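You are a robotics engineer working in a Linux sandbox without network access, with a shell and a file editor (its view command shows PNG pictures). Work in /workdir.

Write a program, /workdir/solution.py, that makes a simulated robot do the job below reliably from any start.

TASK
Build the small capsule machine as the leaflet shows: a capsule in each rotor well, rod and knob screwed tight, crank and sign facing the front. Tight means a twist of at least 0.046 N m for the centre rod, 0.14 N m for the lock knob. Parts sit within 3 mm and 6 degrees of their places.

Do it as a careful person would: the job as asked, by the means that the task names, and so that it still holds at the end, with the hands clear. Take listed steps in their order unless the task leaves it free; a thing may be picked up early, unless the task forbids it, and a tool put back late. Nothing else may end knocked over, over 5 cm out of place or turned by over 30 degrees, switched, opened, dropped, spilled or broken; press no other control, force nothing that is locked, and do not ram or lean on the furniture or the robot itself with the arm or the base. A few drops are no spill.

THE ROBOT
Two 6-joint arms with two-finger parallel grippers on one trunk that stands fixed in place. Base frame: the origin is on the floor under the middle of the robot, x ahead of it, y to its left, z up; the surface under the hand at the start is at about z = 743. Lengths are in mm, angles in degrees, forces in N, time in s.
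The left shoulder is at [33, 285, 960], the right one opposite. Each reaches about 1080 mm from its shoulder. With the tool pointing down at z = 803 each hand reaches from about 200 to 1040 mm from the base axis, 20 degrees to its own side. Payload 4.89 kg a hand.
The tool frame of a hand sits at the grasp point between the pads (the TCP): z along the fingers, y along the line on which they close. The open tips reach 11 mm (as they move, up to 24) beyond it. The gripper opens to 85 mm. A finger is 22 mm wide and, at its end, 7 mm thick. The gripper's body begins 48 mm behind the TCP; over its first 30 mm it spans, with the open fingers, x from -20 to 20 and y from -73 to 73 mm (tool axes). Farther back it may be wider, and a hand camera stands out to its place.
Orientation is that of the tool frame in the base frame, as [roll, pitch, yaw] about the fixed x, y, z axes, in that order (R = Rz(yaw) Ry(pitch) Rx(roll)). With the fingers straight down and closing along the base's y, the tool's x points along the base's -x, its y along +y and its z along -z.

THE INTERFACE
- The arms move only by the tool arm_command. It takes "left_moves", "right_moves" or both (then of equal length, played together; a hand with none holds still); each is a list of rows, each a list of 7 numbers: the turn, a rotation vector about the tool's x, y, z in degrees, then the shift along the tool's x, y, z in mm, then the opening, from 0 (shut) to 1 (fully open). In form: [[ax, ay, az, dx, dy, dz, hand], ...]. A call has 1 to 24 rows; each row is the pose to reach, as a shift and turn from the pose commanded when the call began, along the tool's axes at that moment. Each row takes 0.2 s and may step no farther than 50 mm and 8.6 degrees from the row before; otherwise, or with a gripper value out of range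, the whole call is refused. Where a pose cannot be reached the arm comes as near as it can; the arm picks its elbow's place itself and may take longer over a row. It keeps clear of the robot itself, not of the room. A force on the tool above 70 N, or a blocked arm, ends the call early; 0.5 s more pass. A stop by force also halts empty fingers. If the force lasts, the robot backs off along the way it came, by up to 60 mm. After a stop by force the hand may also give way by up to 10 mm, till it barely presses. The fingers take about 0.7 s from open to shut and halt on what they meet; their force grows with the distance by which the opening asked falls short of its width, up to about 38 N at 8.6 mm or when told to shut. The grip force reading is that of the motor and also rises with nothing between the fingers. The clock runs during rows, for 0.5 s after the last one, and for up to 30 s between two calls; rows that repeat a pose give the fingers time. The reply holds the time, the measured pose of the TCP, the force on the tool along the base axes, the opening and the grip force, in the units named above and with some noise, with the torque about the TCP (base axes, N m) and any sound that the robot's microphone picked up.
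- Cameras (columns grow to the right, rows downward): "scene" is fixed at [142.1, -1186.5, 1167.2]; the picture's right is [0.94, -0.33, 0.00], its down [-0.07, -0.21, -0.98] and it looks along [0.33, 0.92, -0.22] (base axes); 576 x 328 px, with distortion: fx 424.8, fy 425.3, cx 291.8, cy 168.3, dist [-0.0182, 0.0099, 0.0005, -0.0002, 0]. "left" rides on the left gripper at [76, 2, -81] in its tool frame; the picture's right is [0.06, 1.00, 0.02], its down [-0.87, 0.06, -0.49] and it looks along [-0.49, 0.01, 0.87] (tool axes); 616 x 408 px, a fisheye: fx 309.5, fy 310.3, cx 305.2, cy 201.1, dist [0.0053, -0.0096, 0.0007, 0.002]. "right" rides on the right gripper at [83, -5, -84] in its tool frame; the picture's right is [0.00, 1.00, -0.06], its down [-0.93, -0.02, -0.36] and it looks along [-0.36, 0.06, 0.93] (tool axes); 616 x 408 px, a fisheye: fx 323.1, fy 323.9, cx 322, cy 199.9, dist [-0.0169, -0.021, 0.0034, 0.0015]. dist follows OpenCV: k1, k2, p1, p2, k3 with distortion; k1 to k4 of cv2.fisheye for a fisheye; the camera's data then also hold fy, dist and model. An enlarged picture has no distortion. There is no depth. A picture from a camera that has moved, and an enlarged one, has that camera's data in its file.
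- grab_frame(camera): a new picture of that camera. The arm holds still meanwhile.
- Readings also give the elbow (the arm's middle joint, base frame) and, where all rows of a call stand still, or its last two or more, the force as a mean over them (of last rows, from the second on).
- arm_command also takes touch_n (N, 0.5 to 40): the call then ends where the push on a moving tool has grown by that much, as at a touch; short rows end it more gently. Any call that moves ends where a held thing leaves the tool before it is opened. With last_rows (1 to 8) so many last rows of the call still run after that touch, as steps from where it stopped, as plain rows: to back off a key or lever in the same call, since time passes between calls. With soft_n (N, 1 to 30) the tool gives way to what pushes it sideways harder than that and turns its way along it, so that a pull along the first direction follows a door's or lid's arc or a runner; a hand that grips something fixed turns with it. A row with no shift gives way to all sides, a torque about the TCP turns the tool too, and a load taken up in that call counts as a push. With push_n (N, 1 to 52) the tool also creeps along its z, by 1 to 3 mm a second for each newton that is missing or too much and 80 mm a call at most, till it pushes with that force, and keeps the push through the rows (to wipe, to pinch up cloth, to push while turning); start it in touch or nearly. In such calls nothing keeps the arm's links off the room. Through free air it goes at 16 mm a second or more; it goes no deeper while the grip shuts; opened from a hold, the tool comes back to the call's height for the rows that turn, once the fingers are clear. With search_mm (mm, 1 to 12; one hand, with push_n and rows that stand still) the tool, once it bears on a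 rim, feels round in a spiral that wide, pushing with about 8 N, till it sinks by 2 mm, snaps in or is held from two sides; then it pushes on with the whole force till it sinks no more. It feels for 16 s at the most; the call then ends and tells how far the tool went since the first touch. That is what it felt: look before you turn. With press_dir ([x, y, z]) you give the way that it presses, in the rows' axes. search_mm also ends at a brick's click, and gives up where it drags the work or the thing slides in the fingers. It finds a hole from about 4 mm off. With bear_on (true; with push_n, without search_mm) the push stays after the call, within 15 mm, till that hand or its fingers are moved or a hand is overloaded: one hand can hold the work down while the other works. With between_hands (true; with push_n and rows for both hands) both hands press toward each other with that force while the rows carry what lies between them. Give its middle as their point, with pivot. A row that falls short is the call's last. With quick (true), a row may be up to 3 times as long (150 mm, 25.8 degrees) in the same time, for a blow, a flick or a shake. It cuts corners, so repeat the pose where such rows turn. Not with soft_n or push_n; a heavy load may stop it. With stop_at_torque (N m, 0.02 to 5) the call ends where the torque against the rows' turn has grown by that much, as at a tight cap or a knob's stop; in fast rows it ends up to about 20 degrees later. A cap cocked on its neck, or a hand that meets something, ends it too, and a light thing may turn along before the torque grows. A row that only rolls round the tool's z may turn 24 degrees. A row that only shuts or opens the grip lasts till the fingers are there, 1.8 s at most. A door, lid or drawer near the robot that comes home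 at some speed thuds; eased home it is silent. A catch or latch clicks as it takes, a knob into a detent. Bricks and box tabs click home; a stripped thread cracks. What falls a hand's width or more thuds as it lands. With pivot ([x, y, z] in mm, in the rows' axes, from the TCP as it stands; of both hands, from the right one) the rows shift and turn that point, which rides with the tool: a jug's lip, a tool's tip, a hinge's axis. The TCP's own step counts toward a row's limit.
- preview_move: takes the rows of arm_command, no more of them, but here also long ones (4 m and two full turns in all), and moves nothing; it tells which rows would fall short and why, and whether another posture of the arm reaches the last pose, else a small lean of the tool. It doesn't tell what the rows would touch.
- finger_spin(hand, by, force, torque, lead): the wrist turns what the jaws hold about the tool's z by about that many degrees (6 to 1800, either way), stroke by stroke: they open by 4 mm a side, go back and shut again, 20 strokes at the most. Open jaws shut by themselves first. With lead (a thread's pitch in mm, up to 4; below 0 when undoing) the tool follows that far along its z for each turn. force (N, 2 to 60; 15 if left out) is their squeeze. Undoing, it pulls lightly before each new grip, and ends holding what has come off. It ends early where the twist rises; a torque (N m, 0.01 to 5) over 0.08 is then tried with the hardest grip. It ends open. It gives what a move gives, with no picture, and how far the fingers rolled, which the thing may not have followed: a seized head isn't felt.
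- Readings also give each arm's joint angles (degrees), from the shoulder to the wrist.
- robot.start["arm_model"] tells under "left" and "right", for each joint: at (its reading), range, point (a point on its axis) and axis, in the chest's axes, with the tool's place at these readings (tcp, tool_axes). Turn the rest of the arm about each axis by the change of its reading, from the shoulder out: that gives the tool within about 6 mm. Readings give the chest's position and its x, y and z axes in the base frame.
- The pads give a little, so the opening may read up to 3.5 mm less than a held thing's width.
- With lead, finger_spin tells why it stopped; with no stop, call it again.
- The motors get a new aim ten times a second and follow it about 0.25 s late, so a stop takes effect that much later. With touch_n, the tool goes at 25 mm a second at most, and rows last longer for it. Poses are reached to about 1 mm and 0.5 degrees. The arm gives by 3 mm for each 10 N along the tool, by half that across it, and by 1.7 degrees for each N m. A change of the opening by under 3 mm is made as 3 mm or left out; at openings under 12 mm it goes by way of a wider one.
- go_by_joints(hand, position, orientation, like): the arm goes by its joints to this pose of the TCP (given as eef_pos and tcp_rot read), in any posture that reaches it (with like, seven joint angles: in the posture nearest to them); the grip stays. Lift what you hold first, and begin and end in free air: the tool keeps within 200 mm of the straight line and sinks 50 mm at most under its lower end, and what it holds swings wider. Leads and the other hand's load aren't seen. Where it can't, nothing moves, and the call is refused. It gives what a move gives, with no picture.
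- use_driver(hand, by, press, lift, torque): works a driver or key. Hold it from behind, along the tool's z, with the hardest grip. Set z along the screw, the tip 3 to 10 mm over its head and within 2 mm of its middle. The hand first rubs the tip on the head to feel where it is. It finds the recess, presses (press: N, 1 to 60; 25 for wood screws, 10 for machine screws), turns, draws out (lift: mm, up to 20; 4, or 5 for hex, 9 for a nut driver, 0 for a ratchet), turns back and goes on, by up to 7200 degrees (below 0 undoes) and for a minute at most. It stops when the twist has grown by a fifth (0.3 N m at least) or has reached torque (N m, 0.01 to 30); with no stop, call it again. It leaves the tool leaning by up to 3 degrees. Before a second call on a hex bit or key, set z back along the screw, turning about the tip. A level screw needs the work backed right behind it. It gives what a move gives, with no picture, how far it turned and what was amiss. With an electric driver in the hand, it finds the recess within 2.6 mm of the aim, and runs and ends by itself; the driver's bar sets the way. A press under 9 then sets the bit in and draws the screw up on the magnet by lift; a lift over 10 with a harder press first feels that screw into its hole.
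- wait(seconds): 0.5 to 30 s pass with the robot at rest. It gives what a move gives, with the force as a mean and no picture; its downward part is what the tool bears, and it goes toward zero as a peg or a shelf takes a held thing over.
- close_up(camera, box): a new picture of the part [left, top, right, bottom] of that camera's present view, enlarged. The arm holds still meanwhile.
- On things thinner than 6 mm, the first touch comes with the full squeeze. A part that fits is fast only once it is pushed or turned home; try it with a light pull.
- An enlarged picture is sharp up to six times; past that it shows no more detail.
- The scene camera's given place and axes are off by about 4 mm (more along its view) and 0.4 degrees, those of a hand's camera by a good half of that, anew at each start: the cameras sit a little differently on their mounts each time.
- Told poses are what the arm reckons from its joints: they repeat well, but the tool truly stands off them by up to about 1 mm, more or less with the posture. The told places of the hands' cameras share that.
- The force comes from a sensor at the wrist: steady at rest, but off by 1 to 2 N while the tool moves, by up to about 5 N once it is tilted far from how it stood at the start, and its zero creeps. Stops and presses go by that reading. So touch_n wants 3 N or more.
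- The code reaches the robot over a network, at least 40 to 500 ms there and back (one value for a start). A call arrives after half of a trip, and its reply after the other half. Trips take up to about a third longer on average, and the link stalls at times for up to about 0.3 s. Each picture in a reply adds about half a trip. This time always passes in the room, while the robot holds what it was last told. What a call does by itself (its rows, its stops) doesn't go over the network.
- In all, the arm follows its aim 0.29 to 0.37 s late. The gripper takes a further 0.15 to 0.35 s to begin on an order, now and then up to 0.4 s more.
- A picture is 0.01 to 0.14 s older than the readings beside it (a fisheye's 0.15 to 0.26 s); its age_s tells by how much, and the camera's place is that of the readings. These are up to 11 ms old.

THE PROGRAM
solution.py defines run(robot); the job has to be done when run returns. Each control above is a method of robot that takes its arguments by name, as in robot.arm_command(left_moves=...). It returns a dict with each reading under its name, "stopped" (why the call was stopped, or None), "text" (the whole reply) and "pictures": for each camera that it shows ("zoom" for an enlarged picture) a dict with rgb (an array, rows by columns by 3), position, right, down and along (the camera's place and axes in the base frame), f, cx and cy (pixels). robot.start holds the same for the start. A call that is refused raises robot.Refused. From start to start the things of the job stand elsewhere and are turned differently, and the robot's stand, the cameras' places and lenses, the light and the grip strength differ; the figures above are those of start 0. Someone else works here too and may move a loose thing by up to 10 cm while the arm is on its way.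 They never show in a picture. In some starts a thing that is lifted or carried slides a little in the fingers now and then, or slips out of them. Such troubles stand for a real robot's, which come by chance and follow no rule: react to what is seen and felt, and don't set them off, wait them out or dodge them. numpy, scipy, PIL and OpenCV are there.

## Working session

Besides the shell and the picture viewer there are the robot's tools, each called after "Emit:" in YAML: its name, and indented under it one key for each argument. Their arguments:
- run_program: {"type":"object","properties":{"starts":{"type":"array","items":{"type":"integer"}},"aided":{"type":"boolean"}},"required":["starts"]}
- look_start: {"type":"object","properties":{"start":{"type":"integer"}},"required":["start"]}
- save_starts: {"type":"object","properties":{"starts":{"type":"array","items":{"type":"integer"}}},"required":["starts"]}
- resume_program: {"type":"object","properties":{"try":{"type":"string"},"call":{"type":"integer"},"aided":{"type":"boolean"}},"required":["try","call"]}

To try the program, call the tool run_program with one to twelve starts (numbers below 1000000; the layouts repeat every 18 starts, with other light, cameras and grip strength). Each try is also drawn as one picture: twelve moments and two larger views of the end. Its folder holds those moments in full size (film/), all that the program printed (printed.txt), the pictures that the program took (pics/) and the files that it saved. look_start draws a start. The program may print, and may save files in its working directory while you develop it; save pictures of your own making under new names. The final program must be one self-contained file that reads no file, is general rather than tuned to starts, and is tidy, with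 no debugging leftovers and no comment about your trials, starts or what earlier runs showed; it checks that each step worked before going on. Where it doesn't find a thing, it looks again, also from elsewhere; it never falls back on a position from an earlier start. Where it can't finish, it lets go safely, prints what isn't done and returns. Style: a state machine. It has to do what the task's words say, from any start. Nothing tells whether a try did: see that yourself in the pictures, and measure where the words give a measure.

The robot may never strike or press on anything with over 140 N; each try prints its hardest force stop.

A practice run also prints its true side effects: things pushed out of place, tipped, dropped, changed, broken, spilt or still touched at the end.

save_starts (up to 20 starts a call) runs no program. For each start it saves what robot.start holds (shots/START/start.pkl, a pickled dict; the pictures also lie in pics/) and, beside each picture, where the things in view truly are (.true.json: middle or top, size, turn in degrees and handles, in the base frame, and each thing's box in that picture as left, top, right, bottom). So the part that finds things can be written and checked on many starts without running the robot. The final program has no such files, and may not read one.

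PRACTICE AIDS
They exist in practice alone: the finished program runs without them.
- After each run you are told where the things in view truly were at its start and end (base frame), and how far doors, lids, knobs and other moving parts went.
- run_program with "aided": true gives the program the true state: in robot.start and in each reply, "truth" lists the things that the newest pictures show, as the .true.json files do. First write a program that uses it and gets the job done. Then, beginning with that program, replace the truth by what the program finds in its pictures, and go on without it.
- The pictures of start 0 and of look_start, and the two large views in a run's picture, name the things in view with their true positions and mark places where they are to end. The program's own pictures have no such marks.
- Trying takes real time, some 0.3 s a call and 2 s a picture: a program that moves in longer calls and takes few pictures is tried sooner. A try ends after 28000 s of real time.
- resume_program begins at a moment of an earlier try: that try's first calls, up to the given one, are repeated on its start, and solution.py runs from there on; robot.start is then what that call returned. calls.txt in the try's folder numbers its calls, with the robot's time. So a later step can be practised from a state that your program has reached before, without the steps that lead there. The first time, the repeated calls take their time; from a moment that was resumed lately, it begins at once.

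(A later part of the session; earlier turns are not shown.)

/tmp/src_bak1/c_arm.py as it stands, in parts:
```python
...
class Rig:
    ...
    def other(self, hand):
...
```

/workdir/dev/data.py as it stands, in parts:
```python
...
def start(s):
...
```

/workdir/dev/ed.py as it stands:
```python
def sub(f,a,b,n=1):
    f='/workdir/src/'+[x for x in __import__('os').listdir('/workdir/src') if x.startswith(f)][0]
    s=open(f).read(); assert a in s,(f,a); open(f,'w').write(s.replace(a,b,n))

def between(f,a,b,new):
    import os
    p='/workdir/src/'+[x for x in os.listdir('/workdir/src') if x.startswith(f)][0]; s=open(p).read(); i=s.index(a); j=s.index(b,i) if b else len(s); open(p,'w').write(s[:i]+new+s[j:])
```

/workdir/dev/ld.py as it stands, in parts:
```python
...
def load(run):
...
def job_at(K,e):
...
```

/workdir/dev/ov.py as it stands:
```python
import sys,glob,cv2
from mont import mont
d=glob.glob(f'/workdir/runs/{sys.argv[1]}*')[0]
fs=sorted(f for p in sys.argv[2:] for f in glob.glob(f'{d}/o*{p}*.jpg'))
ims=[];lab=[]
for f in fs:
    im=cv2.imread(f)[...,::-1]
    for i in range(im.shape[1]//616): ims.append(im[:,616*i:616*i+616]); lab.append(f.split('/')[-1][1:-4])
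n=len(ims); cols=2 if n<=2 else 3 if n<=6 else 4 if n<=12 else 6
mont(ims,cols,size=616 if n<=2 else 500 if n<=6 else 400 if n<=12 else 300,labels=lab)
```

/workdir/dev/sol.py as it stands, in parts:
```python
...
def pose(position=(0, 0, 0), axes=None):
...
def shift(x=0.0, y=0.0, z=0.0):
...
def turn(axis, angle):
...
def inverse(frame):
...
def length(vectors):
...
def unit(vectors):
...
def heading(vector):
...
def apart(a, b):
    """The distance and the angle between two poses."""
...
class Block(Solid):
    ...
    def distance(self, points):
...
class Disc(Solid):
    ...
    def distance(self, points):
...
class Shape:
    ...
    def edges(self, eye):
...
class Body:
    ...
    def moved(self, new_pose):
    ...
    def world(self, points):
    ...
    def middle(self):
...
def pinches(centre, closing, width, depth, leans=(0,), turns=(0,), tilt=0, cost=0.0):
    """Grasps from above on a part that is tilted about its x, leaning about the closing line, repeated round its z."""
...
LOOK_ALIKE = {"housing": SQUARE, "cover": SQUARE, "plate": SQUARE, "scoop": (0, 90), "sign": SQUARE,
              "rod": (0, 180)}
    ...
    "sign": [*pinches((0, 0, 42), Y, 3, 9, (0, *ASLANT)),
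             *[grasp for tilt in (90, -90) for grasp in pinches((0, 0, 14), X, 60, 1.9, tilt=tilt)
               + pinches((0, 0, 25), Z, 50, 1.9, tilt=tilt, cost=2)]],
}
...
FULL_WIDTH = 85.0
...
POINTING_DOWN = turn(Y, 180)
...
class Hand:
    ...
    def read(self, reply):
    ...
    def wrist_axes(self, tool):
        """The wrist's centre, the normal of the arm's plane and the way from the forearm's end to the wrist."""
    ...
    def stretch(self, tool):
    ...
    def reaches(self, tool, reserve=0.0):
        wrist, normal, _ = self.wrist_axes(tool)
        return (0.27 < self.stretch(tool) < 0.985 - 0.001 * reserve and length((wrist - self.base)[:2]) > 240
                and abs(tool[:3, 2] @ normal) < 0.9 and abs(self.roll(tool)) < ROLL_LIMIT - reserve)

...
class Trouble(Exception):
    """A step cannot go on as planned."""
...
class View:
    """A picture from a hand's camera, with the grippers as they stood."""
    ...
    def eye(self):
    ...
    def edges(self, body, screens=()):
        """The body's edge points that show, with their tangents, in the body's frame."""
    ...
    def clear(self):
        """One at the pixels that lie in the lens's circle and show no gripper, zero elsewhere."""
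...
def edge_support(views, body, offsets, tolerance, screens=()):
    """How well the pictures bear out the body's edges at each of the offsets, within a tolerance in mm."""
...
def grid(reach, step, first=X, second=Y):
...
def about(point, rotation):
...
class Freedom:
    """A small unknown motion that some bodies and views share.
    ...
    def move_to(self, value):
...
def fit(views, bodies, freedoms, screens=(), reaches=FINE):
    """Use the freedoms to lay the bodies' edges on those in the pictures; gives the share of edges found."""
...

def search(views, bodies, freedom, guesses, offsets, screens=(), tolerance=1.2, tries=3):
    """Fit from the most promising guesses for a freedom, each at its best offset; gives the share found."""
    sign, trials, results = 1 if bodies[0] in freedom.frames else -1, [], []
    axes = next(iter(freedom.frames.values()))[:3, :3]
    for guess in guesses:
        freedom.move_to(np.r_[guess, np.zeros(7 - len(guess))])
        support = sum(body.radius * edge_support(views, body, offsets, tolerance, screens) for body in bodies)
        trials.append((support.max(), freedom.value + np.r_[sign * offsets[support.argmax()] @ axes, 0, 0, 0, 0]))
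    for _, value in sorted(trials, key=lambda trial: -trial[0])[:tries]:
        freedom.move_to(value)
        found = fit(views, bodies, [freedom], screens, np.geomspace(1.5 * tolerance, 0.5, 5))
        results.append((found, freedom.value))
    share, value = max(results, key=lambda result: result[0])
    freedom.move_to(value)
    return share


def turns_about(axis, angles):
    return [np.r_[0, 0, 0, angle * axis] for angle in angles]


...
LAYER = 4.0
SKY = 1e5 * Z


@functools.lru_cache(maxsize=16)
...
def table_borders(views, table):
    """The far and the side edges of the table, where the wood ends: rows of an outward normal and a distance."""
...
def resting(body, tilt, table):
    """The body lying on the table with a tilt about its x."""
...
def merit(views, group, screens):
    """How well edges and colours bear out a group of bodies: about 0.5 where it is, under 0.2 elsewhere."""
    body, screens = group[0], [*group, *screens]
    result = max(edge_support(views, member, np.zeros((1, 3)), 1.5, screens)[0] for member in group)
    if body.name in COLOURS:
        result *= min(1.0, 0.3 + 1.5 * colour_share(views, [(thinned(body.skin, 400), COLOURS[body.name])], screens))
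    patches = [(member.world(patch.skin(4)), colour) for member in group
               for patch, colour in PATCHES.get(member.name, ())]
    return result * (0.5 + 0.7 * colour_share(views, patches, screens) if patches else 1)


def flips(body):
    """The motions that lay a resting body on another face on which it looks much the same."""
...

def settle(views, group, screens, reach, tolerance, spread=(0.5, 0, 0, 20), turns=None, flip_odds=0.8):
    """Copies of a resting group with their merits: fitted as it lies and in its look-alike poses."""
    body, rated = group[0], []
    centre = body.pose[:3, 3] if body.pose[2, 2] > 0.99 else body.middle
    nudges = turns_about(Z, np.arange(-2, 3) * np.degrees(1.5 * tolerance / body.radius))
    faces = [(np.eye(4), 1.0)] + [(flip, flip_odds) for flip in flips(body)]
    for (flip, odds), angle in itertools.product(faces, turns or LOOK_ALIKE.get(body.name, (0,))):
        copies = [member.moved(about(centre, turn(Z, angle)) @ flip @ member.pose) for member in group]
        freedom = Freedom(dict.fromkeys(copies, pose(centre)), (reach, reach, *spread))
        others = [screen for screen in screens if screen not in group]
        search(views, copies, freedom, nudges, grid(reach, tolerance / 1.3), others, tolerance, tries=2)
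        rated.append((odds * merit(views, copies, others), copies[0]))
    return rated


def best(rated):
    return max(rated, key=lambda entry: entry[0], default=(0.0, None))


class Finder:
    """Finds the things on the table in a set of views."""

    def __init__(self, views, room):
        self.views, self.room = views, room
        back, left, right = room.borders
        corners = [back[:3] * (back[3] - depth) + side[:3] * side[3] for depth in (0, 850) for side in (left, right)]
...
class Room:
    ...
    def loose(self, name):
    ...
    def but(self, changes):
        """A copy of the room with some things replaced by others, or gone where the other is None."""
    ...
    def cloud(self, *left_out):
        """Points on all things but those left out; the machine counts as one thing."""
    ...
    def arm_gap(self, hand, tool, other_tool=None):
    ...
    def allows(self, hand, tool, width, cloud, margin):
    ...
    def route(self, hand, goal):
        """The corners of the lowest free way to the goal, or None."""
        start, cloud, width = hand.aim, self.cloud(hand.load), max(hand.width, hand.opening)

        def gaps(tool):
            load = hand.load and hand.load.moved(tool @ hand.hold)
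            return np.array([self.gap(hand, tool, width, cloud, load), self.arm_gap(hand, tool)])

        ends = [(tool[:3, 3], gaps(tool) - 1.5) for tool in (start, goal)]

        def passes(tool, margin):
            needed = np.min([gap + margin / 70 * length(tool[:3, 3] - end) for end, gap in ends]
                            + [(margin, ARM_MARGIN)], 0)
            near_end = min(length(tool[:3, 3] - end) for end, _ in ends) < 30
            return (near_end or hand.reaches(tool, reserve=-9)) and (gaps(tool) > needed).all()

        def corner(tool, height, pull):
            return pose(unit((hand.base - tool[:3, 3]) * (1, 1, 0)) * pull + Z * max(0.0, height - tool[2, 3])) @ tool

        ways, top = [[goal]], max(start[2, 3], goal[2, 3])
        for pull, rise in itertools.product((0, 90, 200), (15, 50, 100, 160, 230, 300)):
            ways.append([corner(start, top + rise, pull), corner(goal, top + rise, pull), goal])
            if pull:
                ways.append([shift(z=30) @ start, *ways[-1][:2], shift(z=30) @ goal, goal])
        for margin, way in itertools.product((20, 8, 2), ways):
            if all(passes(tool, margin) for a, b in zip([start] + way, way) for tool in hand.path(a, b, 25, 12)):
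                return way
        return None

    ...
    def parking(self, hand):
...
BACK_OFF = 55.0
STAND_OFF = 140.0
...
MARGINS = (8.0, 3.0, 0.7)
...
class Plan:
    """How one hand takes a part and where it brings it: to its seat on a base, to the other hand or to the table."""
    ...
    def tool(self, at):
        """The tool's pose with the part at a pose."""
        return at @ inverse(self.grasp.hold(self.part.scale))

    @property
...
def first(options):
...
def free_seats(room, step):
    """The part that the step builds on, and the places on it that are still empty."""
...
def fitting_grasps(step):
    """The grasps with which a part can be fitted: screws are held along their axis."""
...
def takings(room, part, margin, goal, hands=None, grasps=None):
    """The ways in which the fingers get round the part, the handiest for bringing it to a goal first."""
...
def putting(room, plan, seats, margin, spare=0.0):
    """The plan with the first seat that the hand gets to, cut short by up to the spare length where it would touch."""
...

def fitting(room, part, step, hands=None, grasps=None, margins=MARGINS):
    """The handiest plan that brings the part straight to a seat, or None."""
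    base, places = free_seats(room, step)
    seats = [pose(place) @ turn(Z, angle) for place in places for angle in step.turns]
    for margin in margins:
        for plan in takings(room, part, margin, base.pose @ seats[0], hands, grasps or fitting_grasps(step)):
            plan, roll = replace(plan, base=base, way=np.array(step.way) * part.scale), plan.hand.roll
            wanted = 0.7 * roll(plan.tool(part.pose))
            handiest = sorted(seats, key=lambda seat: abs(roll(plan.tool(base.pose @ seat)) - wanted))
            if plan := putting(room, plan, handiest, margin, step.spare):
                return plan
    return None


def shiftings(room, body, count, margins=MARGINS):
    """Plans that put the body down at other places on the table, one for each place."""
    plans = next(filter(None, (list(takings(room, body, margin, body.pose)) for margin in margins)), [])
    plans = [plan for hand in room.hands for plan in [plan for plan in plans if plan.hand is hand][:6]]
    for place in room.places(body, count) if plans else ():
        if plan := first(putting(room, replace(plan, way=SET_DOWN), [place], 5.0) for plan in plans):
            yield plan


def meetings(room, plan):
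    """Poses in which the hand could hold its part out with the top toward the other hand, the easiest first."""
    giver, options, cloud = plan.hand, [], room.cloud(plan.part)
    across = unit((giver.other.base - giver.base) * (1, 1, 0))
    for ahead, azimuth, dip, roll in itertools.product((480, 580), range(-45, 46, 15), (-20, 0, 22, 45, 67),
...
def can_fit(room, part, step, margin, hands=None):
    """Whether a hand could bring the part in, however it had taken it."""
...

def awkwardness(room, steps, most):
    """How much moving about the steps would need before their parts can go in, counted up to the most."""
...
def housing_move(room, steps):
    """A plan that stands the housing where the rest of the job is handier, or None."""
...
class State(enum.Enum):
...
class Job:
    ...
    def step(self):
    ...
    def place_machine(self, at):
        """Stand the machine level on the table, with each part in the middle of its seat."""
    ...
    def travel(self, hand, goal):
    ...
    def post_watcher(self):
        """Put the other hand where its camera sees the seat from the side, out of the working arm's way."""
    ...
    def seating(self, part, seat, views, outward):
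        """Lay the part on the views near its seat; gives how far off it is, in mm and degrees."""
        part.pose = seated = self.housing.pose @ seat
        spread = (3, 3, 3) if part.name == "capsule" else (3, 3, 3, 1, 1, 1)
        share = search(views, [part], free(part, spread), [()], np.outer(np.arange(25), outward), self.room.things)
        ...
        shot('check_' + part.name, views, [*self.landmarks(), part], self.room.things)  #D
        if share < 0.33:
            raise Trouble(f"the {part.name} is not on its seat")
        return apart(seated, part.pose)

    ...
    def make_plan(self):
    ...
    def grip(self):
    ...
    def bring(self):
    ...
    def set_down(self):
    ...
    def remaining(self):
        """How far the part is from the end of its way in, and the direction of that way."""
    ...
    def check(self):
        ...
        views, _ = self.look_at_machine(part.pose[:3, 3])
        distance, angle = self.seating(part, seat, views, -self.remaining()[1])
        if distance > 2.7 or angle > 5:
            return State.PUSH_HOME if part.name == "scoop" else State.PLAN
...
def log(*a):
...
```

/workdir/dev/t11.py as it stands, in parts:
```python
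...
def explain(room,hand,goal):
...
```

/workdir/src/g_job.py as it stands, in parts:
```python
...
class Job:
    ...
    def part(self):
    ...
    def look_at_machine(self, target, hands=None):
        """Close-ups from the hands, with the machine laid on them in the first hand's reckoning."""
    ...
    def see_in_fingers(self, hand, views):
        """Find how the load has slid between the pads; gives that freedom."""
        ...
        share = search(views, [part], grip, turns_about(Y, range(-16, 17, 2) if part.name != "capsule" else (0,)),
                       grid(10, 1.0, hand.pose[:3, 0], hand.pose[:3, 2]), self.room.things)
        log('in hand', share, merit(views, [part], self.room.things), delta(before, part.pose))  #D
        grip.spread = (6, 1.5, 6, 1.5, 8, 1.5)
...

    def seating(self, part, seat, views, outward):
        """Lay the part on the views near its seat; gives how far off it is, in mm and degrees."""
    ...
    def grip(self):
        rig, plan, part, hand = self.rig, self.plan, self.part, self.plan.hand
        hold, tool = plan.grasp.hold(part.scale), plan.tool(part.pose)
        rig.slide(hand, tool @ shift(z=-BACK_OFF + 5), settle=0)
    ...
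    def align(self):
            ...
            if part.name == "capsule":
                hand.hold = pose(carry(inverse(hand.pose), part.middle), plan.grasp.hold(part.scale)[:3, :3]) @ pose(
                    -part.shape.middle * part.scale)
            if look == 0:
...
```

View /workdir/runs/015_start103/film.png

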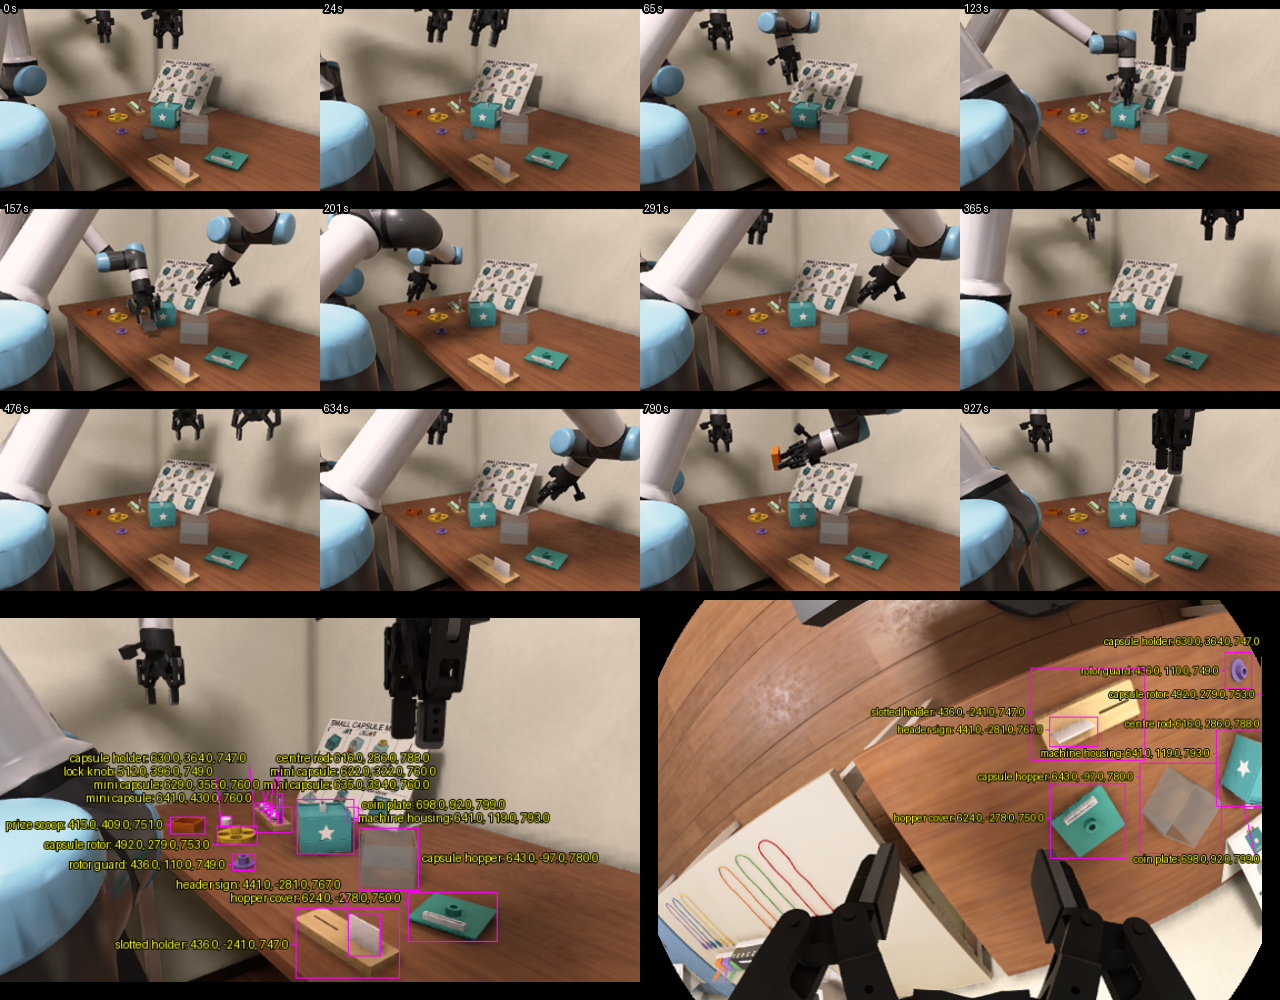

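```bash
cd /workdir/dev; export OMP_NUM_THREADS=1; python3 - <<'E'
from ed import *
sub('c_','''        return (0.27 < self.stretch(tool) < 0.985 - 0.001 * reserve and length((wrist - self.base)[:2]) > 240
                and abs(''','''        return (0.255 + 0.003 * reserve < self.stretch(tool) < 0.985 - 0.001 * reserve
                and length((wrist - self.base)[:2]) > 225 + 3 * reserve
                and abs(''')
sub('f_','itertools.product((0, 90, 200), (15,','itertools.product((0, -100, 90, 200), (15,')
sub('f_','''            ways.append([corner(start, top + rise, pull), corner(goal, top + rise, pull), goal])
            if pull:''','''            ways.append([corner(start, top + rise, pull), corner(goal, top + rise, pull), goal])
            if pull:''')
between('e_','def settle(','def best(','''def settle(views, group, screens, reach, tolerance, spread=(0.5, 0, 0, 20), turns=None, flip_odds=0.8):
    """Copies of a resting group with their merits: fitted as it lies and in its look-alike poses.

    Of two faces, the one that has fewer edges to show explains less of the pictures and is rated down.
    """
    body, faces = group[0], []
    centre = body.pose[:3, 3] if body.pose[2, 2] > 0.99 else body.middle
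    nudges = turns_about(Z, np.arange(-2, 3) * np.degrees(1.5 * tolerance / body.radius))
    others = [screen for screen in screens if screen not in group]

    def fitted(motion):
        copies = [member.moved(motion @ member.pose) for member in group]
        freedom = Freedom(dict.fromkeys(copies, pose(centre)), (reach, reach, *spread))
        search(views, copies, freedom, nudges, grid(reach, tolerance / 1.3), others, tolerance, tries=2)
        return merit(views, copies, others), copies[0]

    for flip in (np.eye(4), *flips(body)):
        rated = [fitted(about(centre, turn(Z, angle)) @ flip) for angle in turns or LOOK_ALIKE.get(body.name, (0,))]
        faces.append((1 + sum(len(view.edges(best(rated)[1], others)) for view in views), rated))
    most = max(count for count, _ in faces)
    return [(odds * min(rating, CHANCE + (rating - CHANCE) * count / most), copy_)
            for odds, (count, rated) in zip((1.0, flip_odds), faces) for rating, copy_ in rated]


''')
sub('e_','SKY = 1e5 * Z\n','SKY = 1e5 * Z\nCHANCE = 0.2  # the merit that a shape may get where there is no such thing\n')
sub('e_','about 0.5 where it is, under 0.2 elsewhere.','about 0.5 where it truly is.')
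between('d_','def search(','def turns_about','''def search(views, bodies, freedom, guesses, offsets, screens=(), tolerance=1.2, tries=3, may_stay=False):
    """Fit from the most promising guesses for a freedom, each at its best offset; gives the share found."""
    sign, trials, results = 1 if bodies[0] in freedom.frames else -1, [], []
    axes = next(iter(freedom.frames.values()))[:3, :3]
    for guess in guesses:
        freedom.move_to(np.r_[guess, np.zeros(7 - len(guess))])
        support = sum(body.radius * edge_support(views, body, offsets, tolerance, screens) for body in bodies)
        trials.append((support.max(), freedom.value + np.r_[sign * offsets[support.argmax()] @ axes, 0, 0, 0, 0]))
    starts = [value for _, value in sorted(trials, key=lambda trial: -trial[0])[:tries]]
    for value in [np.zeros(7)] * may_stay + starts:
        freedom.move_to(value)
        found = fit(views, bodies, [freedom], screens, np.geomspace(1.5 * tolerance, 0.5, 5))
        results.append((found, freedom.value))
    share, value = max(results, key=lambda result: result[0])
    freedom.move_to(value)
    return share


''')
sub('g_','''hand.pose[:3, 2]), self.room.things)
        log('in hand\'''','''hand.pose[:3, 2]), self.room.things, may_stay=True)
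        log('in hand\'''')
E
cd ..; python3 build.py offline; cd dev; cat > t12.py <<'E'
"""hover re-rating on kept views"""
from ld import *
import sys,sol
sol.log=lambda *a:None
names=sys.argv[1].split(',')
for r in sys.argv[2:]:
    K=load(r); out=[]; seen=collections.Counter()
    for e in K:
        if e['tag'].startswith('hover_') and e['tag'][6:] in names and seen[e['tag']]<2:
            seen[e['tag']]+=1
            job,views=job_at(K,e); part=job.part
            rated=settle(views,[part],job.room.things,10,1.2,(0.7,0,0,20),(0,),1.0)
            out.append(f"{part.name[:3]}{part.tilt:.0f}:"+'/'.join(f'{m*100:.0f}' for m,_ in rated))
    print(r,' '.join(out),flush=True)
E
(python3 t12.py scoop,rotor,guard,cover,plate 015_start96 015_start93 015_start103 015_start98 013_start54 013_start56 > /tmp/a.txt 2>&1 &); python3 t12.py scoop,rotor,guard,cover,plate 015_start104 015_start107 014_start76 014_start82 013_start59 013_start61; sleep 5; cat /tmp/a.txt
cat > t13.py <<'E'
from ld import *
import sys,sol
K=load('015_start93'); e=[e for e in K if e['tag']=='align_plate'][1]
job,views=job_at(K,e); it=iter(views); job.rig.close_up=lambda *a:next(it); job.plan.hand=views[0].hand; job.watcher=views[1].hand
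v,f=job.look_at_machine(0); h=job.plan.hand; h.load=job.part; b=job.part.pose; g=job.see_in_fingers(h,v); print(g.value)
E
python3 t13.py; python3 ov.py 015_start93 062_work 070_work
```

```text
015_start104 pla53:68/63 sco-0:60/41 sco-0:56/36 rot0:60/30 gua0:58/35 cov0:53/21
015_start107 pla53:51/42 sco-0:58/39 rot-0:59/21 gua-0:57/36 cov0:54/25
014_start76 pla53:51/39 sco0:60/41 rot-0:62/31 gua-0:59/38 cov0:53/22
014_start82 pla53:59/49 sco-0:57/40 rot-0:60/28 gua0:57/36 cov0:55/26
013_start59 pla53:52/39 sco-0:58/40 rot0:61/34 gua-0:58/36 cov0:58/24
013_start61 pla53:61/54 sco0:59/40 sco0:61/41 rot-0:61/35 gua0:58/34 cov0:52/21
015_start96 pla53:69/66 sco0:53/34 sco-180:41/62 rot-0:58/35 gua0:56/37 cov0:60/25
015_start93 pla53:68/65 sco0:59/40 rot0:58/27 gua-0:57/32 cov0:2/6 cov-0:58/21
015_start103 pla53:62/50 sco-0:55/34 sco-180:43/66
015_start98 pla53:58/49 sco0:58/36 sco-180:43/66 rot0:61/31 gua0:2/2 gua-0:57/36 cov0:57/23
013_start54 pla53:56/49 sco-0:61/41 rot-0:61/34 gua0:61/36 cov-0:28/23
013_start56 pla53:60/47 sco-0:60/40 rot-0:59/37 rot0:61/36 gua-0:60/35 cov-0:60/27
  0     0s    0r machine (0.882 0.719) 0.796 [-0.09 0.14 -0.29 -0.02] [-1.14 -0.05 -1.05]
  0     0s    1r in hand 0.642 0.487 [-0.33 0.22 -0.30 0.15 0.21 -0.85]
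[ 0.25 -0.22  0.22  0.61  0.15  0.63  0.  ]
```

View /workdir/pics/m.png

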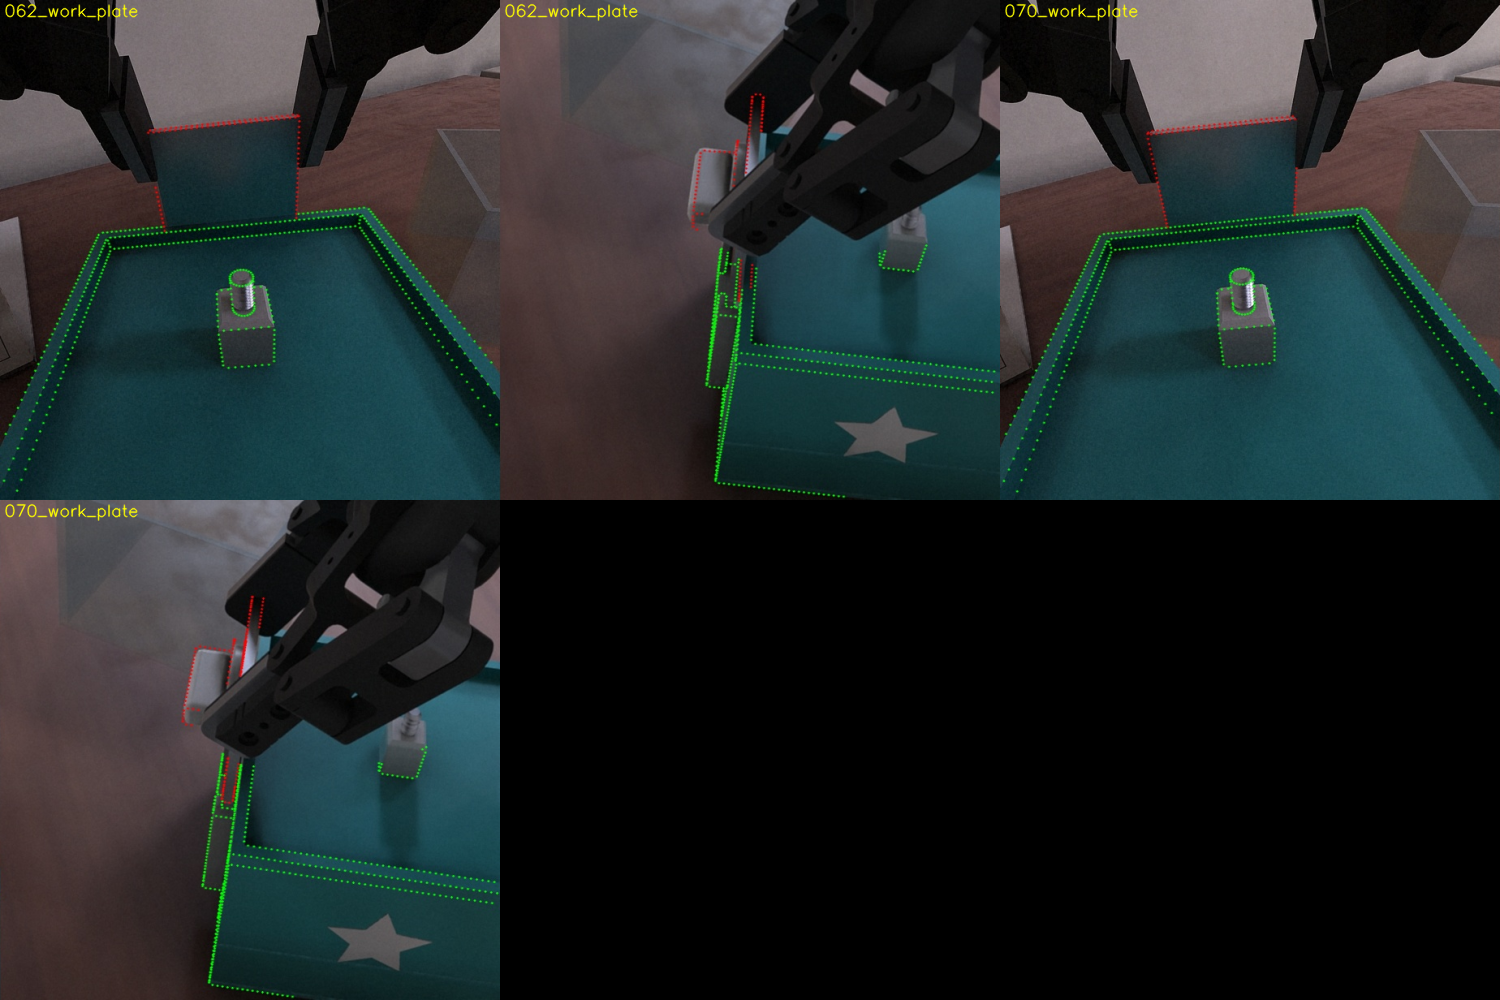

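```bash
cd /workdir/dev; export OMP_NUM_THREADS=1; python3 - <<'E'
from ed import *
sub('d_','''        results.append((found, freedom.value))
    share, value''','''        results.append((found * (1 if value.any() else 1.1), freedom.value))
    share, value''')
sub('g_','''        """Lay the part on the views near its seat; gives how far off it is, in mm and degrees."""
        part.pose = seated = self.housing.pose @ seat
        spread = (3, 3, 3) if part.name == "capsule" else (3, 3, 3, 1, 1, 1)''','''        """Lay the part on the views near its seat; gives how far it stands proud of the seat, and its tilt."""
        part.pose = seated = self.housing.pose @ seat
        spread = (3, 3, 3) if part.name in ("capsule", "scoop") else (3, 3, 3, 1, 1, 1)''')
sub('g_','''        if share < 0.33:
            raise Trouble(f"the {part.name} is not on its seat")
        return apart(seated, part.pose)''','''        off = (part.pose - seated)[:3, 3]
        if share < 0.33 or length(np.cross(off, outward)) > 5:
            raise Trouble(f"the {part.name} is not on its seat")
        return off @ outward, apart(seated, part.pose)[1]''')
sub('g_','''        distance, angle = self.seating(part, seat, views, -self.remaining()[1])
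        if distance > 2.7 or angle > 5:''','''        proud, tilt = self.seating(part, seat, views, -self.remaining()[1])
        if (proud > 2.5 or tilt > 5) and not self.step.torque:''')
E
cd ..; python3 build.py offline; cd dev; cat > t14.py <<'E'
"""dry run of tipped parts"""
from t_plan import *
import sol
sol.log=lambda *a:None
def dry(job):
    def follow(hand,poses,**o):
        hand.pose=hand.aim=poses[-1]; hand.width=hand.opening if hand.opening>0 else job.plan.width
        if hand.load is not None: hand.load.pose=hand.pose@hand.hold
    job.rig.follow=follow
def prepared(s):
    job=world(s); room=job.room; dry(job)
    room.borders=table_borders([View(job.rig.robot.start['pictures'][h.name],h,job.rig.hands) for h in job.rig.hands],743); room.front=(room.cloud()@room.borders[0,:3]).min()
    p=housing_move(room,job.steps)
    if p: job.housing.pose=p.seat
    return job
def carry_out(job,out):
    for _ in range(4):
        job.make_plan(); p=job.plan; h=p.hand
        out.append(p.part.name[:2]+':'+h.name[0]+('S' if p.base else 'O' if p.onward else 'D'))
        job.post_watcher(); h.opening=p.opening; job.travel(h,p.tool(p.part.pose)@shift(z=-BACK_OFF)); job.grip(); st=job.bring()
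        if st is State.HAND_OVER:
            p=job.plan=p.onward; h=p.hand; h.opening=p.opening; job.travel(h,p.tool(p.part.pose)@shift(z=-STAND_OFF)); job.grip(); st=job.bring()
        if st is State.ALIGN: h.load=None; return
        job.set_down(); job.visits[State.SET_DOWN]+=1
CASES={'plate':(134,90,-90),'scoop':(180,),'rotor':(180,),'rod':(90,90),'guard':(180,129),'hopper':(90,),'knob':(180,90),'sign':(90,-90)}
if __name__=='__main__':
  only=[a for a in sys.argv[1:] if not a.isdigit()]
  for s in [int(a) for a in sys.argv[1:] if a.isdigit()]:
    job=prepared(s); room=job.room; rng=np.random.default_rng(s); line=[]
    while job.steps:
        st=job.step; part=room.loose(st.part)[0]; home=part.middle
        for tilt in CASES.get(st.part,()) if st.part in only or not only else ():
            for h in job.rig.hands: h.pose=h.aim=room.parking(h); h.load=None; h.width=h.opening=85
            for _ in range(300):
                b=resting(part,tilt,room.table); b.pose=pose((home+rng.normal(0,70,3))*(1,1,0))@turn(Z,rng.uniform(0,360))@pose(-b.middle*(1,1,0))@b.pose
                if b.distance(room.cloud(part))>2 and b.middle@room.borders[0,:3]>room.front: break
            part.pose=b.pose; out=[]; t=time.time(); job.visits.clear(); job.visits[State.SET_DOWN]=2
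            try: carry_out(job,out)
            except Trouble as e: out.append('!!'+str(e)[:14])
            line.append(f"{st.part[:3]}{tilt}[{' '.join(out)}]{time.time()-t:.0f}")
        base,places=free_seats(room,st); room.machine[part]=room.machine[base]@pose(places[0]); job.place_machine(job.housing.pose); job.steps.pop(0)
    print(s,' '.join(line),flush=True)
E
(timeout 560 python3 t14.py 0 2 4 6 > /tmp/a.txt 2>&1 &); timeout 560 python3 t14.py 1 3 5 7; sleep 5; cat /tmp/a.txt
```

```text
1 pla134[pl:lO]6 pla90[pl:lD pl:lS]6 pla-90[pl:rO]9 sco180[sc:rO]8 rot180[ro:lO]3 rod90[ro:lO]1 rod90[ro:lO]2 gua180[gu:lO]3 gua129[gu:lO]13 hop90[ho:lS]1 kno180[!!no hand can br]227 kno90[kn:lO]23 sig90[!!no hand can br]0 sig-90[si:rO]1
0 pla134[pl:lO]7 pla90[!!no hand can br]18 pla-90[pl:lO]12 sco180[sc:lO]6 rot180[ro:lO]3 rod90[ro:lO]1 rod90[ro:lO]2 gua180[gu:lO]3 gua129[kn:lD gu:lO]13 hop90[ho:rS]0 kno180[!!no hand can br]218 kno90[kn:lO]31 sig90[si:lO]1 sig-90[si:lD si:lO !!no free way fo]8
```

```bash
cd /workdir/dev; export OMP_NUM_THREADS=1; cat > t15.py <<'E'
from t14 import *
import cProfile,pstats
s=0
job=prepared(s); room=job.room
while job.step.part!='knob':
    st=job.step; part=room.loose(st.part)[0]; base,places=free_seats(room,st); room.machine[part]=room.machine[base]@pose(places[0]); job.place_machine(job.housing.pose); job.steps.pop(0)
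part=room.loose('knob')[0]; b=resting(part,180,room.table); part.pose=pose(part.middle*(1,1,0))@b.pose; step=job.step
for hand in room.hands:
    plan=first(takings(room,part,8,part.pose,[hand]))
    if not plan: continue
    taker=hand.other
    giver = np.vstack([plan.hand.body(plan.tool(part.pose), plan.width + extra).skin for extra in (0, 9)])
    print(hand.name,[round(min(taker.body(o.tool(part.pose), o.width + extra).distance(giver, 10) for extra in (0, 18)),1) for o in (Plan(part, taker, g) for g in fitting_grasps(step))], can_fit(room,part,step,.7,[taker]))
    t=time.time(); M=list(meetings(room,plan)); print(len(M),time.time()-t)
    for at in M[::8]:
        there=part.moved(at); t=time.time(); o=fitting(room.but({part:there}),there,step,[taker],fitting_grasps(step)[3::6],MARGINS[-1:]); w=o and o.tool(at)@shift(z=-STAND_OFF)
        print(at[:3,2],bool(o),o and (taker.reaches(w,8),round(taker.stretch(w),2),room.arm_gap(taker,w,plan.tool(at))),time.time()-t)
E
python3 t15.py
```

```text
left [np.float64(3.5), np.float64(-2.8), np.float64(-3.7), np.float64(-3.7), np.float64(-3.7), np.float64(-2.8), np.float64(3.5), np.float64(-2.8), np.float64(-3.7), np.float64(-3.7), np.float64(-3.7), np.float64(-2.8)] True
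11 0.2996509075164795
[ 0.71 -0.71  0.  ] False None 0.009139060974121094
[ 0.71 -0.71  0.  ] False None 0.008563995361328125
right [np.float64(-3.7), np.float64(-3.7), np.float64(-3.7), np.float64(-2.8), np.float64(3.5), np.float64(-2.8), np.float64(-3.7), np.float64(-3.7), np.float64(-3.7), np.float64(-2.8), np.float64(3.5), np.float64(-2.8)] True
11 0.29754185676574707
[0.71 0.71 0.  ] False None 0.010145187377929688
[ 0.71  0.71 -0.  ] False None 0.008836030960083008
```

```bash
cd /workdir/dev; export OMP_NUM_THREADS=1; python3 - <<'E'
from ed import *
between('f_','def fitting(room','def shiftings','''def seating(room, plan, step, margin, roll=0.0, count=None):
    """The plan with a free seat of the step, tried in the order in which the hand's roll is nearest, or None."""
    base, places = free_seats(room, step)
    plan = replace(plan, base=base, way=np.array(step.way) * plan.part.scale)
    seats = sorted((pose(place) @ turn(Z, angle) for place in places for angle in step.turns),
                   key=lambda seat: abs(plan.hand.roll(plan.tool(base.pose @ seat)) - roll))
    return putting(room, plan, seats[:count], margin, step.spare)


def fitting(room, part, step, margins=MARGINS):
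    """The handiest plan that brings the part straight to a seat, or None."""
    base, places = free_seats(room, step)
    return first(seating(room, plan, step, margin, 0.7 * plan.hand.roll(plan.tool(part.pose))) for margin in margins
                 for plan in takings(room, part, margin, base.pose @ pose(places[0]), grasps=fitting_grasps(step)))


def can_fit(room, part, step, margin):
    """Whether a hand could bring the part in, however it had taken it."""
    return any(seating(room, Plan(part, hand, grasp), step, margin, count=1)
               for hand in room.hands for grasp in fitting_grasps(step))


''')
between('f_','def meetings(','def awkwardness','''def meeting(room, plan, offers):
    """The plan with the easiest pose in the air at which the other hand takes the part over by one of the offers."""
    giver, options, cloud = plan.hand, [], room.cloud(plan.part)
    across = unit((giver.other.base - giver.base) * (1, 1, 0))

    def strain(hand, tool):
        sideways = tool[:3, 2] @ hand.wrist_axes(tool)[1]
        return (tool[2, 2] + 1) ** 2 + 2 * sideways ** 4 + (hand.roll(tool) / 250) ** 2 + (hand.stretch(tool) - 0.6) ** 2

    for azimuth, dip, roll in itertools.product(range(-45, 46, 15), (-20, 0, 22, 45, 67), range(0, 360, 30)):
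        axes = turn(Z, heading(across) + azimuth) @ turn(Y, dip - 90) @ POINTING_DOWN @ turn(Z, roll)
        for offer in offers:
            along = offer.tool(axes @ plan.hold)[:3, 2]
            for ahead in (500, 600, 700) if along[2] < 0.36 and along @ across < 0.1 else ():
                at = shift(ahead, 0, room.table + 320) @ axes @ plan.hold
                if all(p.hand.reaches(p.tool(at), reserve=15) for p in (plan, offer)):
                    options.append((sum(strain(p.hand, p.tool(at)) for p in (plan, offer)), at, offer))
    for _, at, offer in sorted(options, key=lambda option: option[0]):
        if all(room.allows(p.hand, p.tool(at) @ shift(z=-back), p.opening, cloud, 20)
               and room.arm_gap(p.hand, p.tool(at) @ shift(z=-STAND_OFF), q.tool(at)) > 10
               for p, q in ((plan, offer), (offer, plan)) for back in (STAND_OFF, 0)):
            return replace(plan, seat=at, way=np.zeros((1, 3)), onward=offer)
    return None


def handing_over(room, part, step):
    """A plan in which one hand takes the part as it lies and the other takes it over and fits it, or None."""
    offers = [Plan(part, hand, grasp, min(FULL_WIDTH, grasp.width * part.scale + 18))
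              for hand in room.hands for grasp in fitting_grasps(step)]
    offers = list(filter(None, (seating(room, offer, step, MARGINS[-1], count=4) for offer in offers)))
    for plan in (plan for margin in MARGINS for hand in room.hands
                 for plan in itertools.islice(takings(room, part, margin, part.pose, [hand]), 3)):
        giver = np.vstack([plan.hand.body(plan.tool(part.pose), plan.width + extra).skin for extra in (0, 9)])
        gaps = [(min(offer.hand.body(offer.tool(part.pose), width).distance(giver, 10)
                     for width in (offer.width, offer.opening)), offer) for offer in offers if offer.hand is not plan.hand]
        if plan := meeting(room, plan, [offer for gap, offer in gaps if gap > max(1.5, 0.7 * best(gaps)[0])][:6]):
            return plan
    return None


''')
sub('f_','''        return at @ inverse(self.grasp.hold(self.part.scale))
''','''        return at @ inverse(self.hold)

    @functools.cached_property
    def hold(self):
        return self.grasp.hold(self.part.scale)
''')
sub('g_','hold, tool = plan.grasp.hold(part.scale), plan.tool(part.pose)','hold, tool = plan.hold, plan.tool(part.pose)')
sub('g_','''plan.grasp.hold(part.scale)[:3, :3]) @ pose(
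                    -part.shape.middle * part.scale)''','''plan.hold[:3, :3]) @ shift(z=-plan.width / 2)''')
sub('g_','def seating(self','def see_on_seat(self'); sub('g_','self.seating(','self.see_on_seat(',9)
sub('b_','''             *[grasp for tilt in (90, -90) for grasp in pinches((0, 0, 14), X, 60, 1.9, tilt=tilt)
               + pinches((0, 0, 25), Z, 50, 1.9, tilt=tilt, cost=2)]],''','''             *[grasp for tilt in (90, -90) for off in (0, 11, -11, 22, -22)
               for grasp in pinches((0, 0, 14 + off / 2), X, 60, 1.0, tilt=tilt, cost=abs(off) / 10)
               + pinches((off * 0.8, 0, 25), Z, 50, 1.0, tilt=tilt, cost=2 + abs(off) / 10)]],''')
E
cd ..; python3 build.py offline; cd dev; (timeout 500 python3 t14.py 0 2 4 6 8 > /tmp/a.txt 2>&1 &); timeout 500 python3 t14.py 1 3 5 7 9; sleep 5; cat /tmp/a.txt
```

```text
1 pla134[pl:lO]6 pla90[pl:lD pl:lS]5 pla-90[pl:rO]8 sco180[sc:rO]8 rot180[ro:lO]4 rod90[ro:lO]2 rod90[ro:lO]2 gua180[gu:lO]5 gua129[gu:lO]14 hop90[ho:lS]1 kno180[kn:lO]6 kno90[kn:lO]21 sig90[si:lO]2 sig-90[si:rO]1
3 pla134[pl:rO]6 pla90[pl:lD pl:rS]2 pla-90[pl:lO]9 sco180[sc:lO]6 rot180[ro:lO]3 rod90[ro:lO]2 rod90[ro:lO]3 gua180[gu:lO]4 gua129[gu:lO]15 hop90[!!no hand can br]2 kno180[kn:lO]3 kno90[kn:rO !!no free way fo]33 sig90[si:rO]1 sig-90[si:rO]1
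0 pla134[pl:lO]7 pla90[!!no hand can br]17 pla-90[pl:lO]12 sco180[sc:lO]7 rot180[ro:lO]4 rod90[ro:lO]2 rod90[ro:lO]3 gua180[gu:lO]4 gua129[kn:lD gu:lO]14 hop90[ho:rS]0 kno180[kn:lO]3 kno90[kn:lO]30 sig90[si:lO]1 sig-90[si:lD si:lO]5
2 pla134[pl:lO !!no free way fo]12 pla90[pl:lD pl:rS]2 pla-90[pl:lO]10 sco180[sc:lO !!no free way fo]11 rot180[ro:lO]3 rod90[ro:lO]2 rod90[!!no hand can br]1 gua180[gu:lO]4 gua129[gu:lO]11 hop90[ho:rS]1 kno180[kn:lO]3 kno90[kn:lO]21 sig90[si:lO]1 sig-90[si:lO]1
4 pla134[pl:lO !!no free way fo]12 pla90[pl:rS]0 pla-90[pl:rD pl:lO]20 sco180[sc:lO]4 rot180[ro:lO]4 rod90[!!no hand can br]1 rod90[ro:lO]3 gua180[gu:lO !!no free way fo]12 gua129[gu:rO !!no free way fo]12 hop90[ho:rS !!no free way fo]7 kno180[kn:lO]2 kno90[kn:lO]23 sig90[si:rO]1 sig-90[si:rO]1
6 pla134[!!no hand can br]6 pla90[pl:lD pl:rS]1 pla-90[pl:lO]12 sco180[sc:lO]8 rot180[ro:lO]4 rod90[ro:lO]2 rod90[ro:lO]2 gua180[gu:lO]5 gua129[gu:lO]13 hop90[ho:lS]0 kno180[!!no hand can br]5 kno90[kn:lO]43 sig90[si:lO]3 sig-90[si:lO]3
```

```bash
cd /workdir/dev; export OMP_NUM_THREADS=1; python3 - <<'E'
s=open('t14.py').read()
s=s.replace("for tilt in CASES.get(st.part,()) if st.part in only or not only else ():","for tilt in CASES.get(st.part,()):")
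s=s.replace("            part.pose=b.pose; out","            if only and f'{st.part[:3]}{tilt}' not in only: continue\n            part.pose=b.pose; out")
s=s.replace("    job.rig.follow=follow","""    job.rig.follow=follow
    route=job.room.route
    def r(h,g):
        w=route(h,g)
        if w is None and '-v' in sys.argv:
            from t11 import explain
            print(h.name,[f.name for f in traceback.extract_stack()[-4:-1]],h.load is not None); explain(job.room,h,g)
        return w
    job.room.route=r""")
s=s.replace("if not a.isdigit()]","if not a.isdigit() and a!='-v']")
s=s.replace("""except Trouble as e: out.append('!!'+str(e)[:14])""","""except Trouble as e: out.append('!!'+str(e)[:10]+f'@{b.middle[0]:.0f},{b.middle[1]:.0f} t{len(list(takings(room.but({part:b}),b,.7,b.pose)))}')""")
open('t14.py','w').write(s)
E
(timeout 300 python3 t14.py -v 4 pla134 rod90 gua180 gua129 hop90 > /tmp/a.txt 2>&1;  timeout 100 python3 t14.py -v 6 pla134 kno180 >> /tmp/a.txt 2>&1; timeout 100 python3 t14.py -v 0 pla90 >> /tmp/a.txt 2>&1 ) & timeout 300 python3 t14.py -v 2 pla134 sco180 rod90; timeout 100 python3 t14.py -v 3 hop90 kno90; wait; cat /tmp/a.txt
```

```text
left ['grip', 'post_watcher', 'travel'] False
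start [ 408.21   91.79 1105.44] [ 0.66 -0.66 -0.37] roll 15 gap 30 arm 77.7 True
goal [806.68 102.1  937.7 ] [-0.24 -0.65 -0.72] roll 115 gap 30 arm 203.3 True
other [ 536.64  -36.64 1068.2 ] [-0.55  0.55 -0.63]
[(30, 62, 1), (30, 48, 1), (30, 36, 1), (30, 28, 1), (30, 23, 1), (30, 22, 1), (30, 25, 1), (30, 32, 1), (30, 42, 1), (30, 55, 1), (30, 70, 1), (30, 87, 1), (30, 105, 1), (30, 125, 1), (30, 145, 1), (30, 164, 1), (30, 183, 1), (30, 203, 1)]
left ['grip', 'post_watcher', 'travel'] False
start [ 408.21   91.79 1105.44] [ 0.66 -0.66 -0.37] roll 15 gap 30 arm 80.7 True
goal [837.75  83.3  868.76] [-0.24 -0.65 -0.72] roll 113 gap 28.9 arm 217.1 True
other [ 537.68  -37.68 1078.97] [-0.71  0.71  0.03]
[(30, 64, 1), (30, 50, 1), (30, 38, 1), (30, 29, 1), (30, 24, 1), (30, 23, 1), (30, 26, 1), (30, 33, 1), (30, 43, 1), (30, 56, 1), (30, 72, 1), (30, 86, 1), (30, 100, 1), (30, 115, 1), (30, 131, 1), (30, 148, 1), (30, 166, 1), (30, 186, 1), (30, 206, 1), (29, 217, 1)]
2 pla134[pl:lO !!no free wa@551,-64 t4]14 sco180[sc:lO !!no free wa@567,326 t14]12 rod90[ro:lO]2 rod90[!!no hand ca@861,148 t0]1
right ['carry_out', 'bring', 'travel'] True
start [612.91 289.67 798.71] [ 0.33 -0.08 -0.94] roll 60 gap 30 arm -4.6 True
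goal [ 500.   -0. 1053.] [ 0.66  0.66 -0.37] roll -9 gap 30 arm 154.1 True
other [ 380.03  251.93 1063.  ] [ 0.  0. -1.]
[(30, -10, 1), (30, -7, 1), (30, -5, 1), (30, -8, 1), (30, -1, 1), (30, 15, 1), (30, 36, 1), (30, 58, 1), (30, 78, 1), (30, 82, 1), (30, 88, 1), (30, 97, 1), (30, 108, 1), (30, 120, 1), (30, 132, 1), (30, 145, 1), (30, 154, 1)]
right ['carry_out', 'bring', 'travel'] True
start [612.91 289.67 798.71] [ 0.33 -0.08 -0.94] roll 60 gap 30 arm -4.6 True
goal [ 500.   -0. 1053.] [ 0.66  0.66 -0.37] roll -9 gap 30 arm 154.1 True
other [ 380.03  251.93 1063.  ] [ 0.  0. -1.]
[(30, -10, 1), (30, -7, 1), (30, -5, 1), (30, -8, 1), (30, -1, 1), (30, 15, 1), (30, 36, 1), (30, 58, 1), (30, 78, 1), (30, 82, 1), (30, 88, 1), (30, 97, 1), (30, 108, 1), (30, 120, 1), (30, 132, 1), (30, 145, 1), (30, 154, 1)]
3 hop90[!!no hand ca@696,-391 t0]2 kno90[kn:rO !!no free wa@626,287 t2]41
left ['grip', 'post_watcher', 'travel'] False
start [ 408.2    91.78 1118.44] [ 0.66 -0.66 -0.37] roll 15 gap 30 arm 62.3 True
goal [ 429.66 -140.55 1017.42] [ 0.68 -0.18 -0.71] roll -31 gap 30 arm 43.0 True
other [ 529.21  -29.21 1093.64] [-0.34  0.34 -0.87]
[(30, 46, 1), (30, 31, 1), (30, 18, 1), (30, 8, 1), (30, 2, 1), (30, 0, 1), (28, 3, 1), (30, 9, 1), (30, 19, 1), (30, 32, 1), (30, 43, 1)]
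left ['grip', 'post_watcher', 'travel'] False
start [ 408.2    91.78 1118.44] [ 0.66 -0.66 -0.37] roll -75 gap 30 arm 83.4 True
goal [ 810.52  -27.22 1065.8 ] [-0.14 -0.69 -0.71] roll 91 gap 30 arm 99.7 True
other [ 533.06  -33.06 1054.17] [-0.71  0.71  0.03]
[(30, 62, 1), (30, 42, 1), (30, 24, 1), (30, 8, 1), (30, -5, 1), (30, -14, 1), (30, -17, 1), (30, -15, 1), (30, -7, 1), (30, -5, 1), (30, 3, 1), (30, 14, 1), (30, 28, 1), (30, 45, 1), (30, 63, 1), (30, 83, 1), (30, 100, 1)]
left ['<module>', 'carry_out', 'travel'] False
start [ 379.86  420.01 1076.  ] [ 0.  0. -1.] roll 0 gap 30 arm 311.2 True
goal [ 341.75   81.25 1014.39] [ 0.89 -0.4   0.23] roll -91 gap 20.2 arm 79.7 True
other [ 500.    0. 1066.] [-0.5   0.5  -0.71]
[(30, 294, 1), (30, 276, 1), (30, 255, 1), (30, 235, 1), (30, 215, 0), (30, 195, 0), (30, 177, 0), (30, 159, 0), (30, 142, 0), (30, 126, 0), (30, 111, 0), (30, 99, 1), (30, 88, 1), (20, 80, 1)]
right ['<module>', 'carry_out', 'travel'] False
start [ 379.94 -419.99 1076.  ] [ 0.  0. -1.] roll 0 gap 30 arm 412.2 True
goal [432.56  65.93 843.39] [ 0.21 -0.98 -0.  ] roll -90 gap 18.2 arm 147.6 True
other [763.4   42.89 996.67] [ 0.05 -0.7  -0.71]
[(30, 421, 1), (30, 428, 1), (30, 417, 1), (30, 395, 1), (30, 374, 1), (30, 337, 1), (30, 302, 1), (30, 270, 1), (18, 240, 1), (5, 213, 1), (-4, 188, 1), (-9, 168, 1), (-12, 153, 1), (-10, 142, 1), (-6, 127, 1), (0, 111, 1), (-1, 100, 1), (-7, 96, 1), (-1, 101, 1), (15, 114, 1), (17, 134, 1), (18, 148, 1)]
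right ['<module>', 'carry_out', 'travel'] False
start [ 379.94 -419.99 1076.  ] [ 0.  0. -1.] roll 0 gap 30 arm 292.2 True
goal [432.56  65.93 843.39] [ 0.21 -0.98 -0.  ] roll -90 gap 18.2 arm 63.4 True
other [ 379.86  420.01 1076.  ] [ 0.  0. -1.]
[(30, 311, 1), (30, 333, 1), (30, 356, 1), (30, 375, 1), (30, 387, 1), (30, 394, 1), (30, 396, 1), (30, 375, 1), (18, 351, 1), (5, 327, 1), (-4, 295, 1), (-9, 261, 1), (-12, 230, 1), (-10, 202, 1), (-6, 179, 1), (0, 155, 1), (-1, 137, 1), (-7, 126, 1), (-1, 113, 1), (15, 89, 1), (17, 71, 1), (18, 63, 1)]
4 pla134[pl:lO !!no free wa@464,-222 t8]14 rod90[!!no hand ca@637,-89 t0]2 rod90[ro:lO]3 gua180[gu:lO !!no free wa@554,-236 t22]13 gua129[gu:rO !!no free wa@768,-331 t1]14 hop90[ho:rS !!no free wa@469,-17 t8]9
6 pla134[!!no hand ca@678,-43 t0]6 kno180[!!no hand ca@471,-33 t0]5
0 pla90[!!no hand ca@541,-139 t0]20
```

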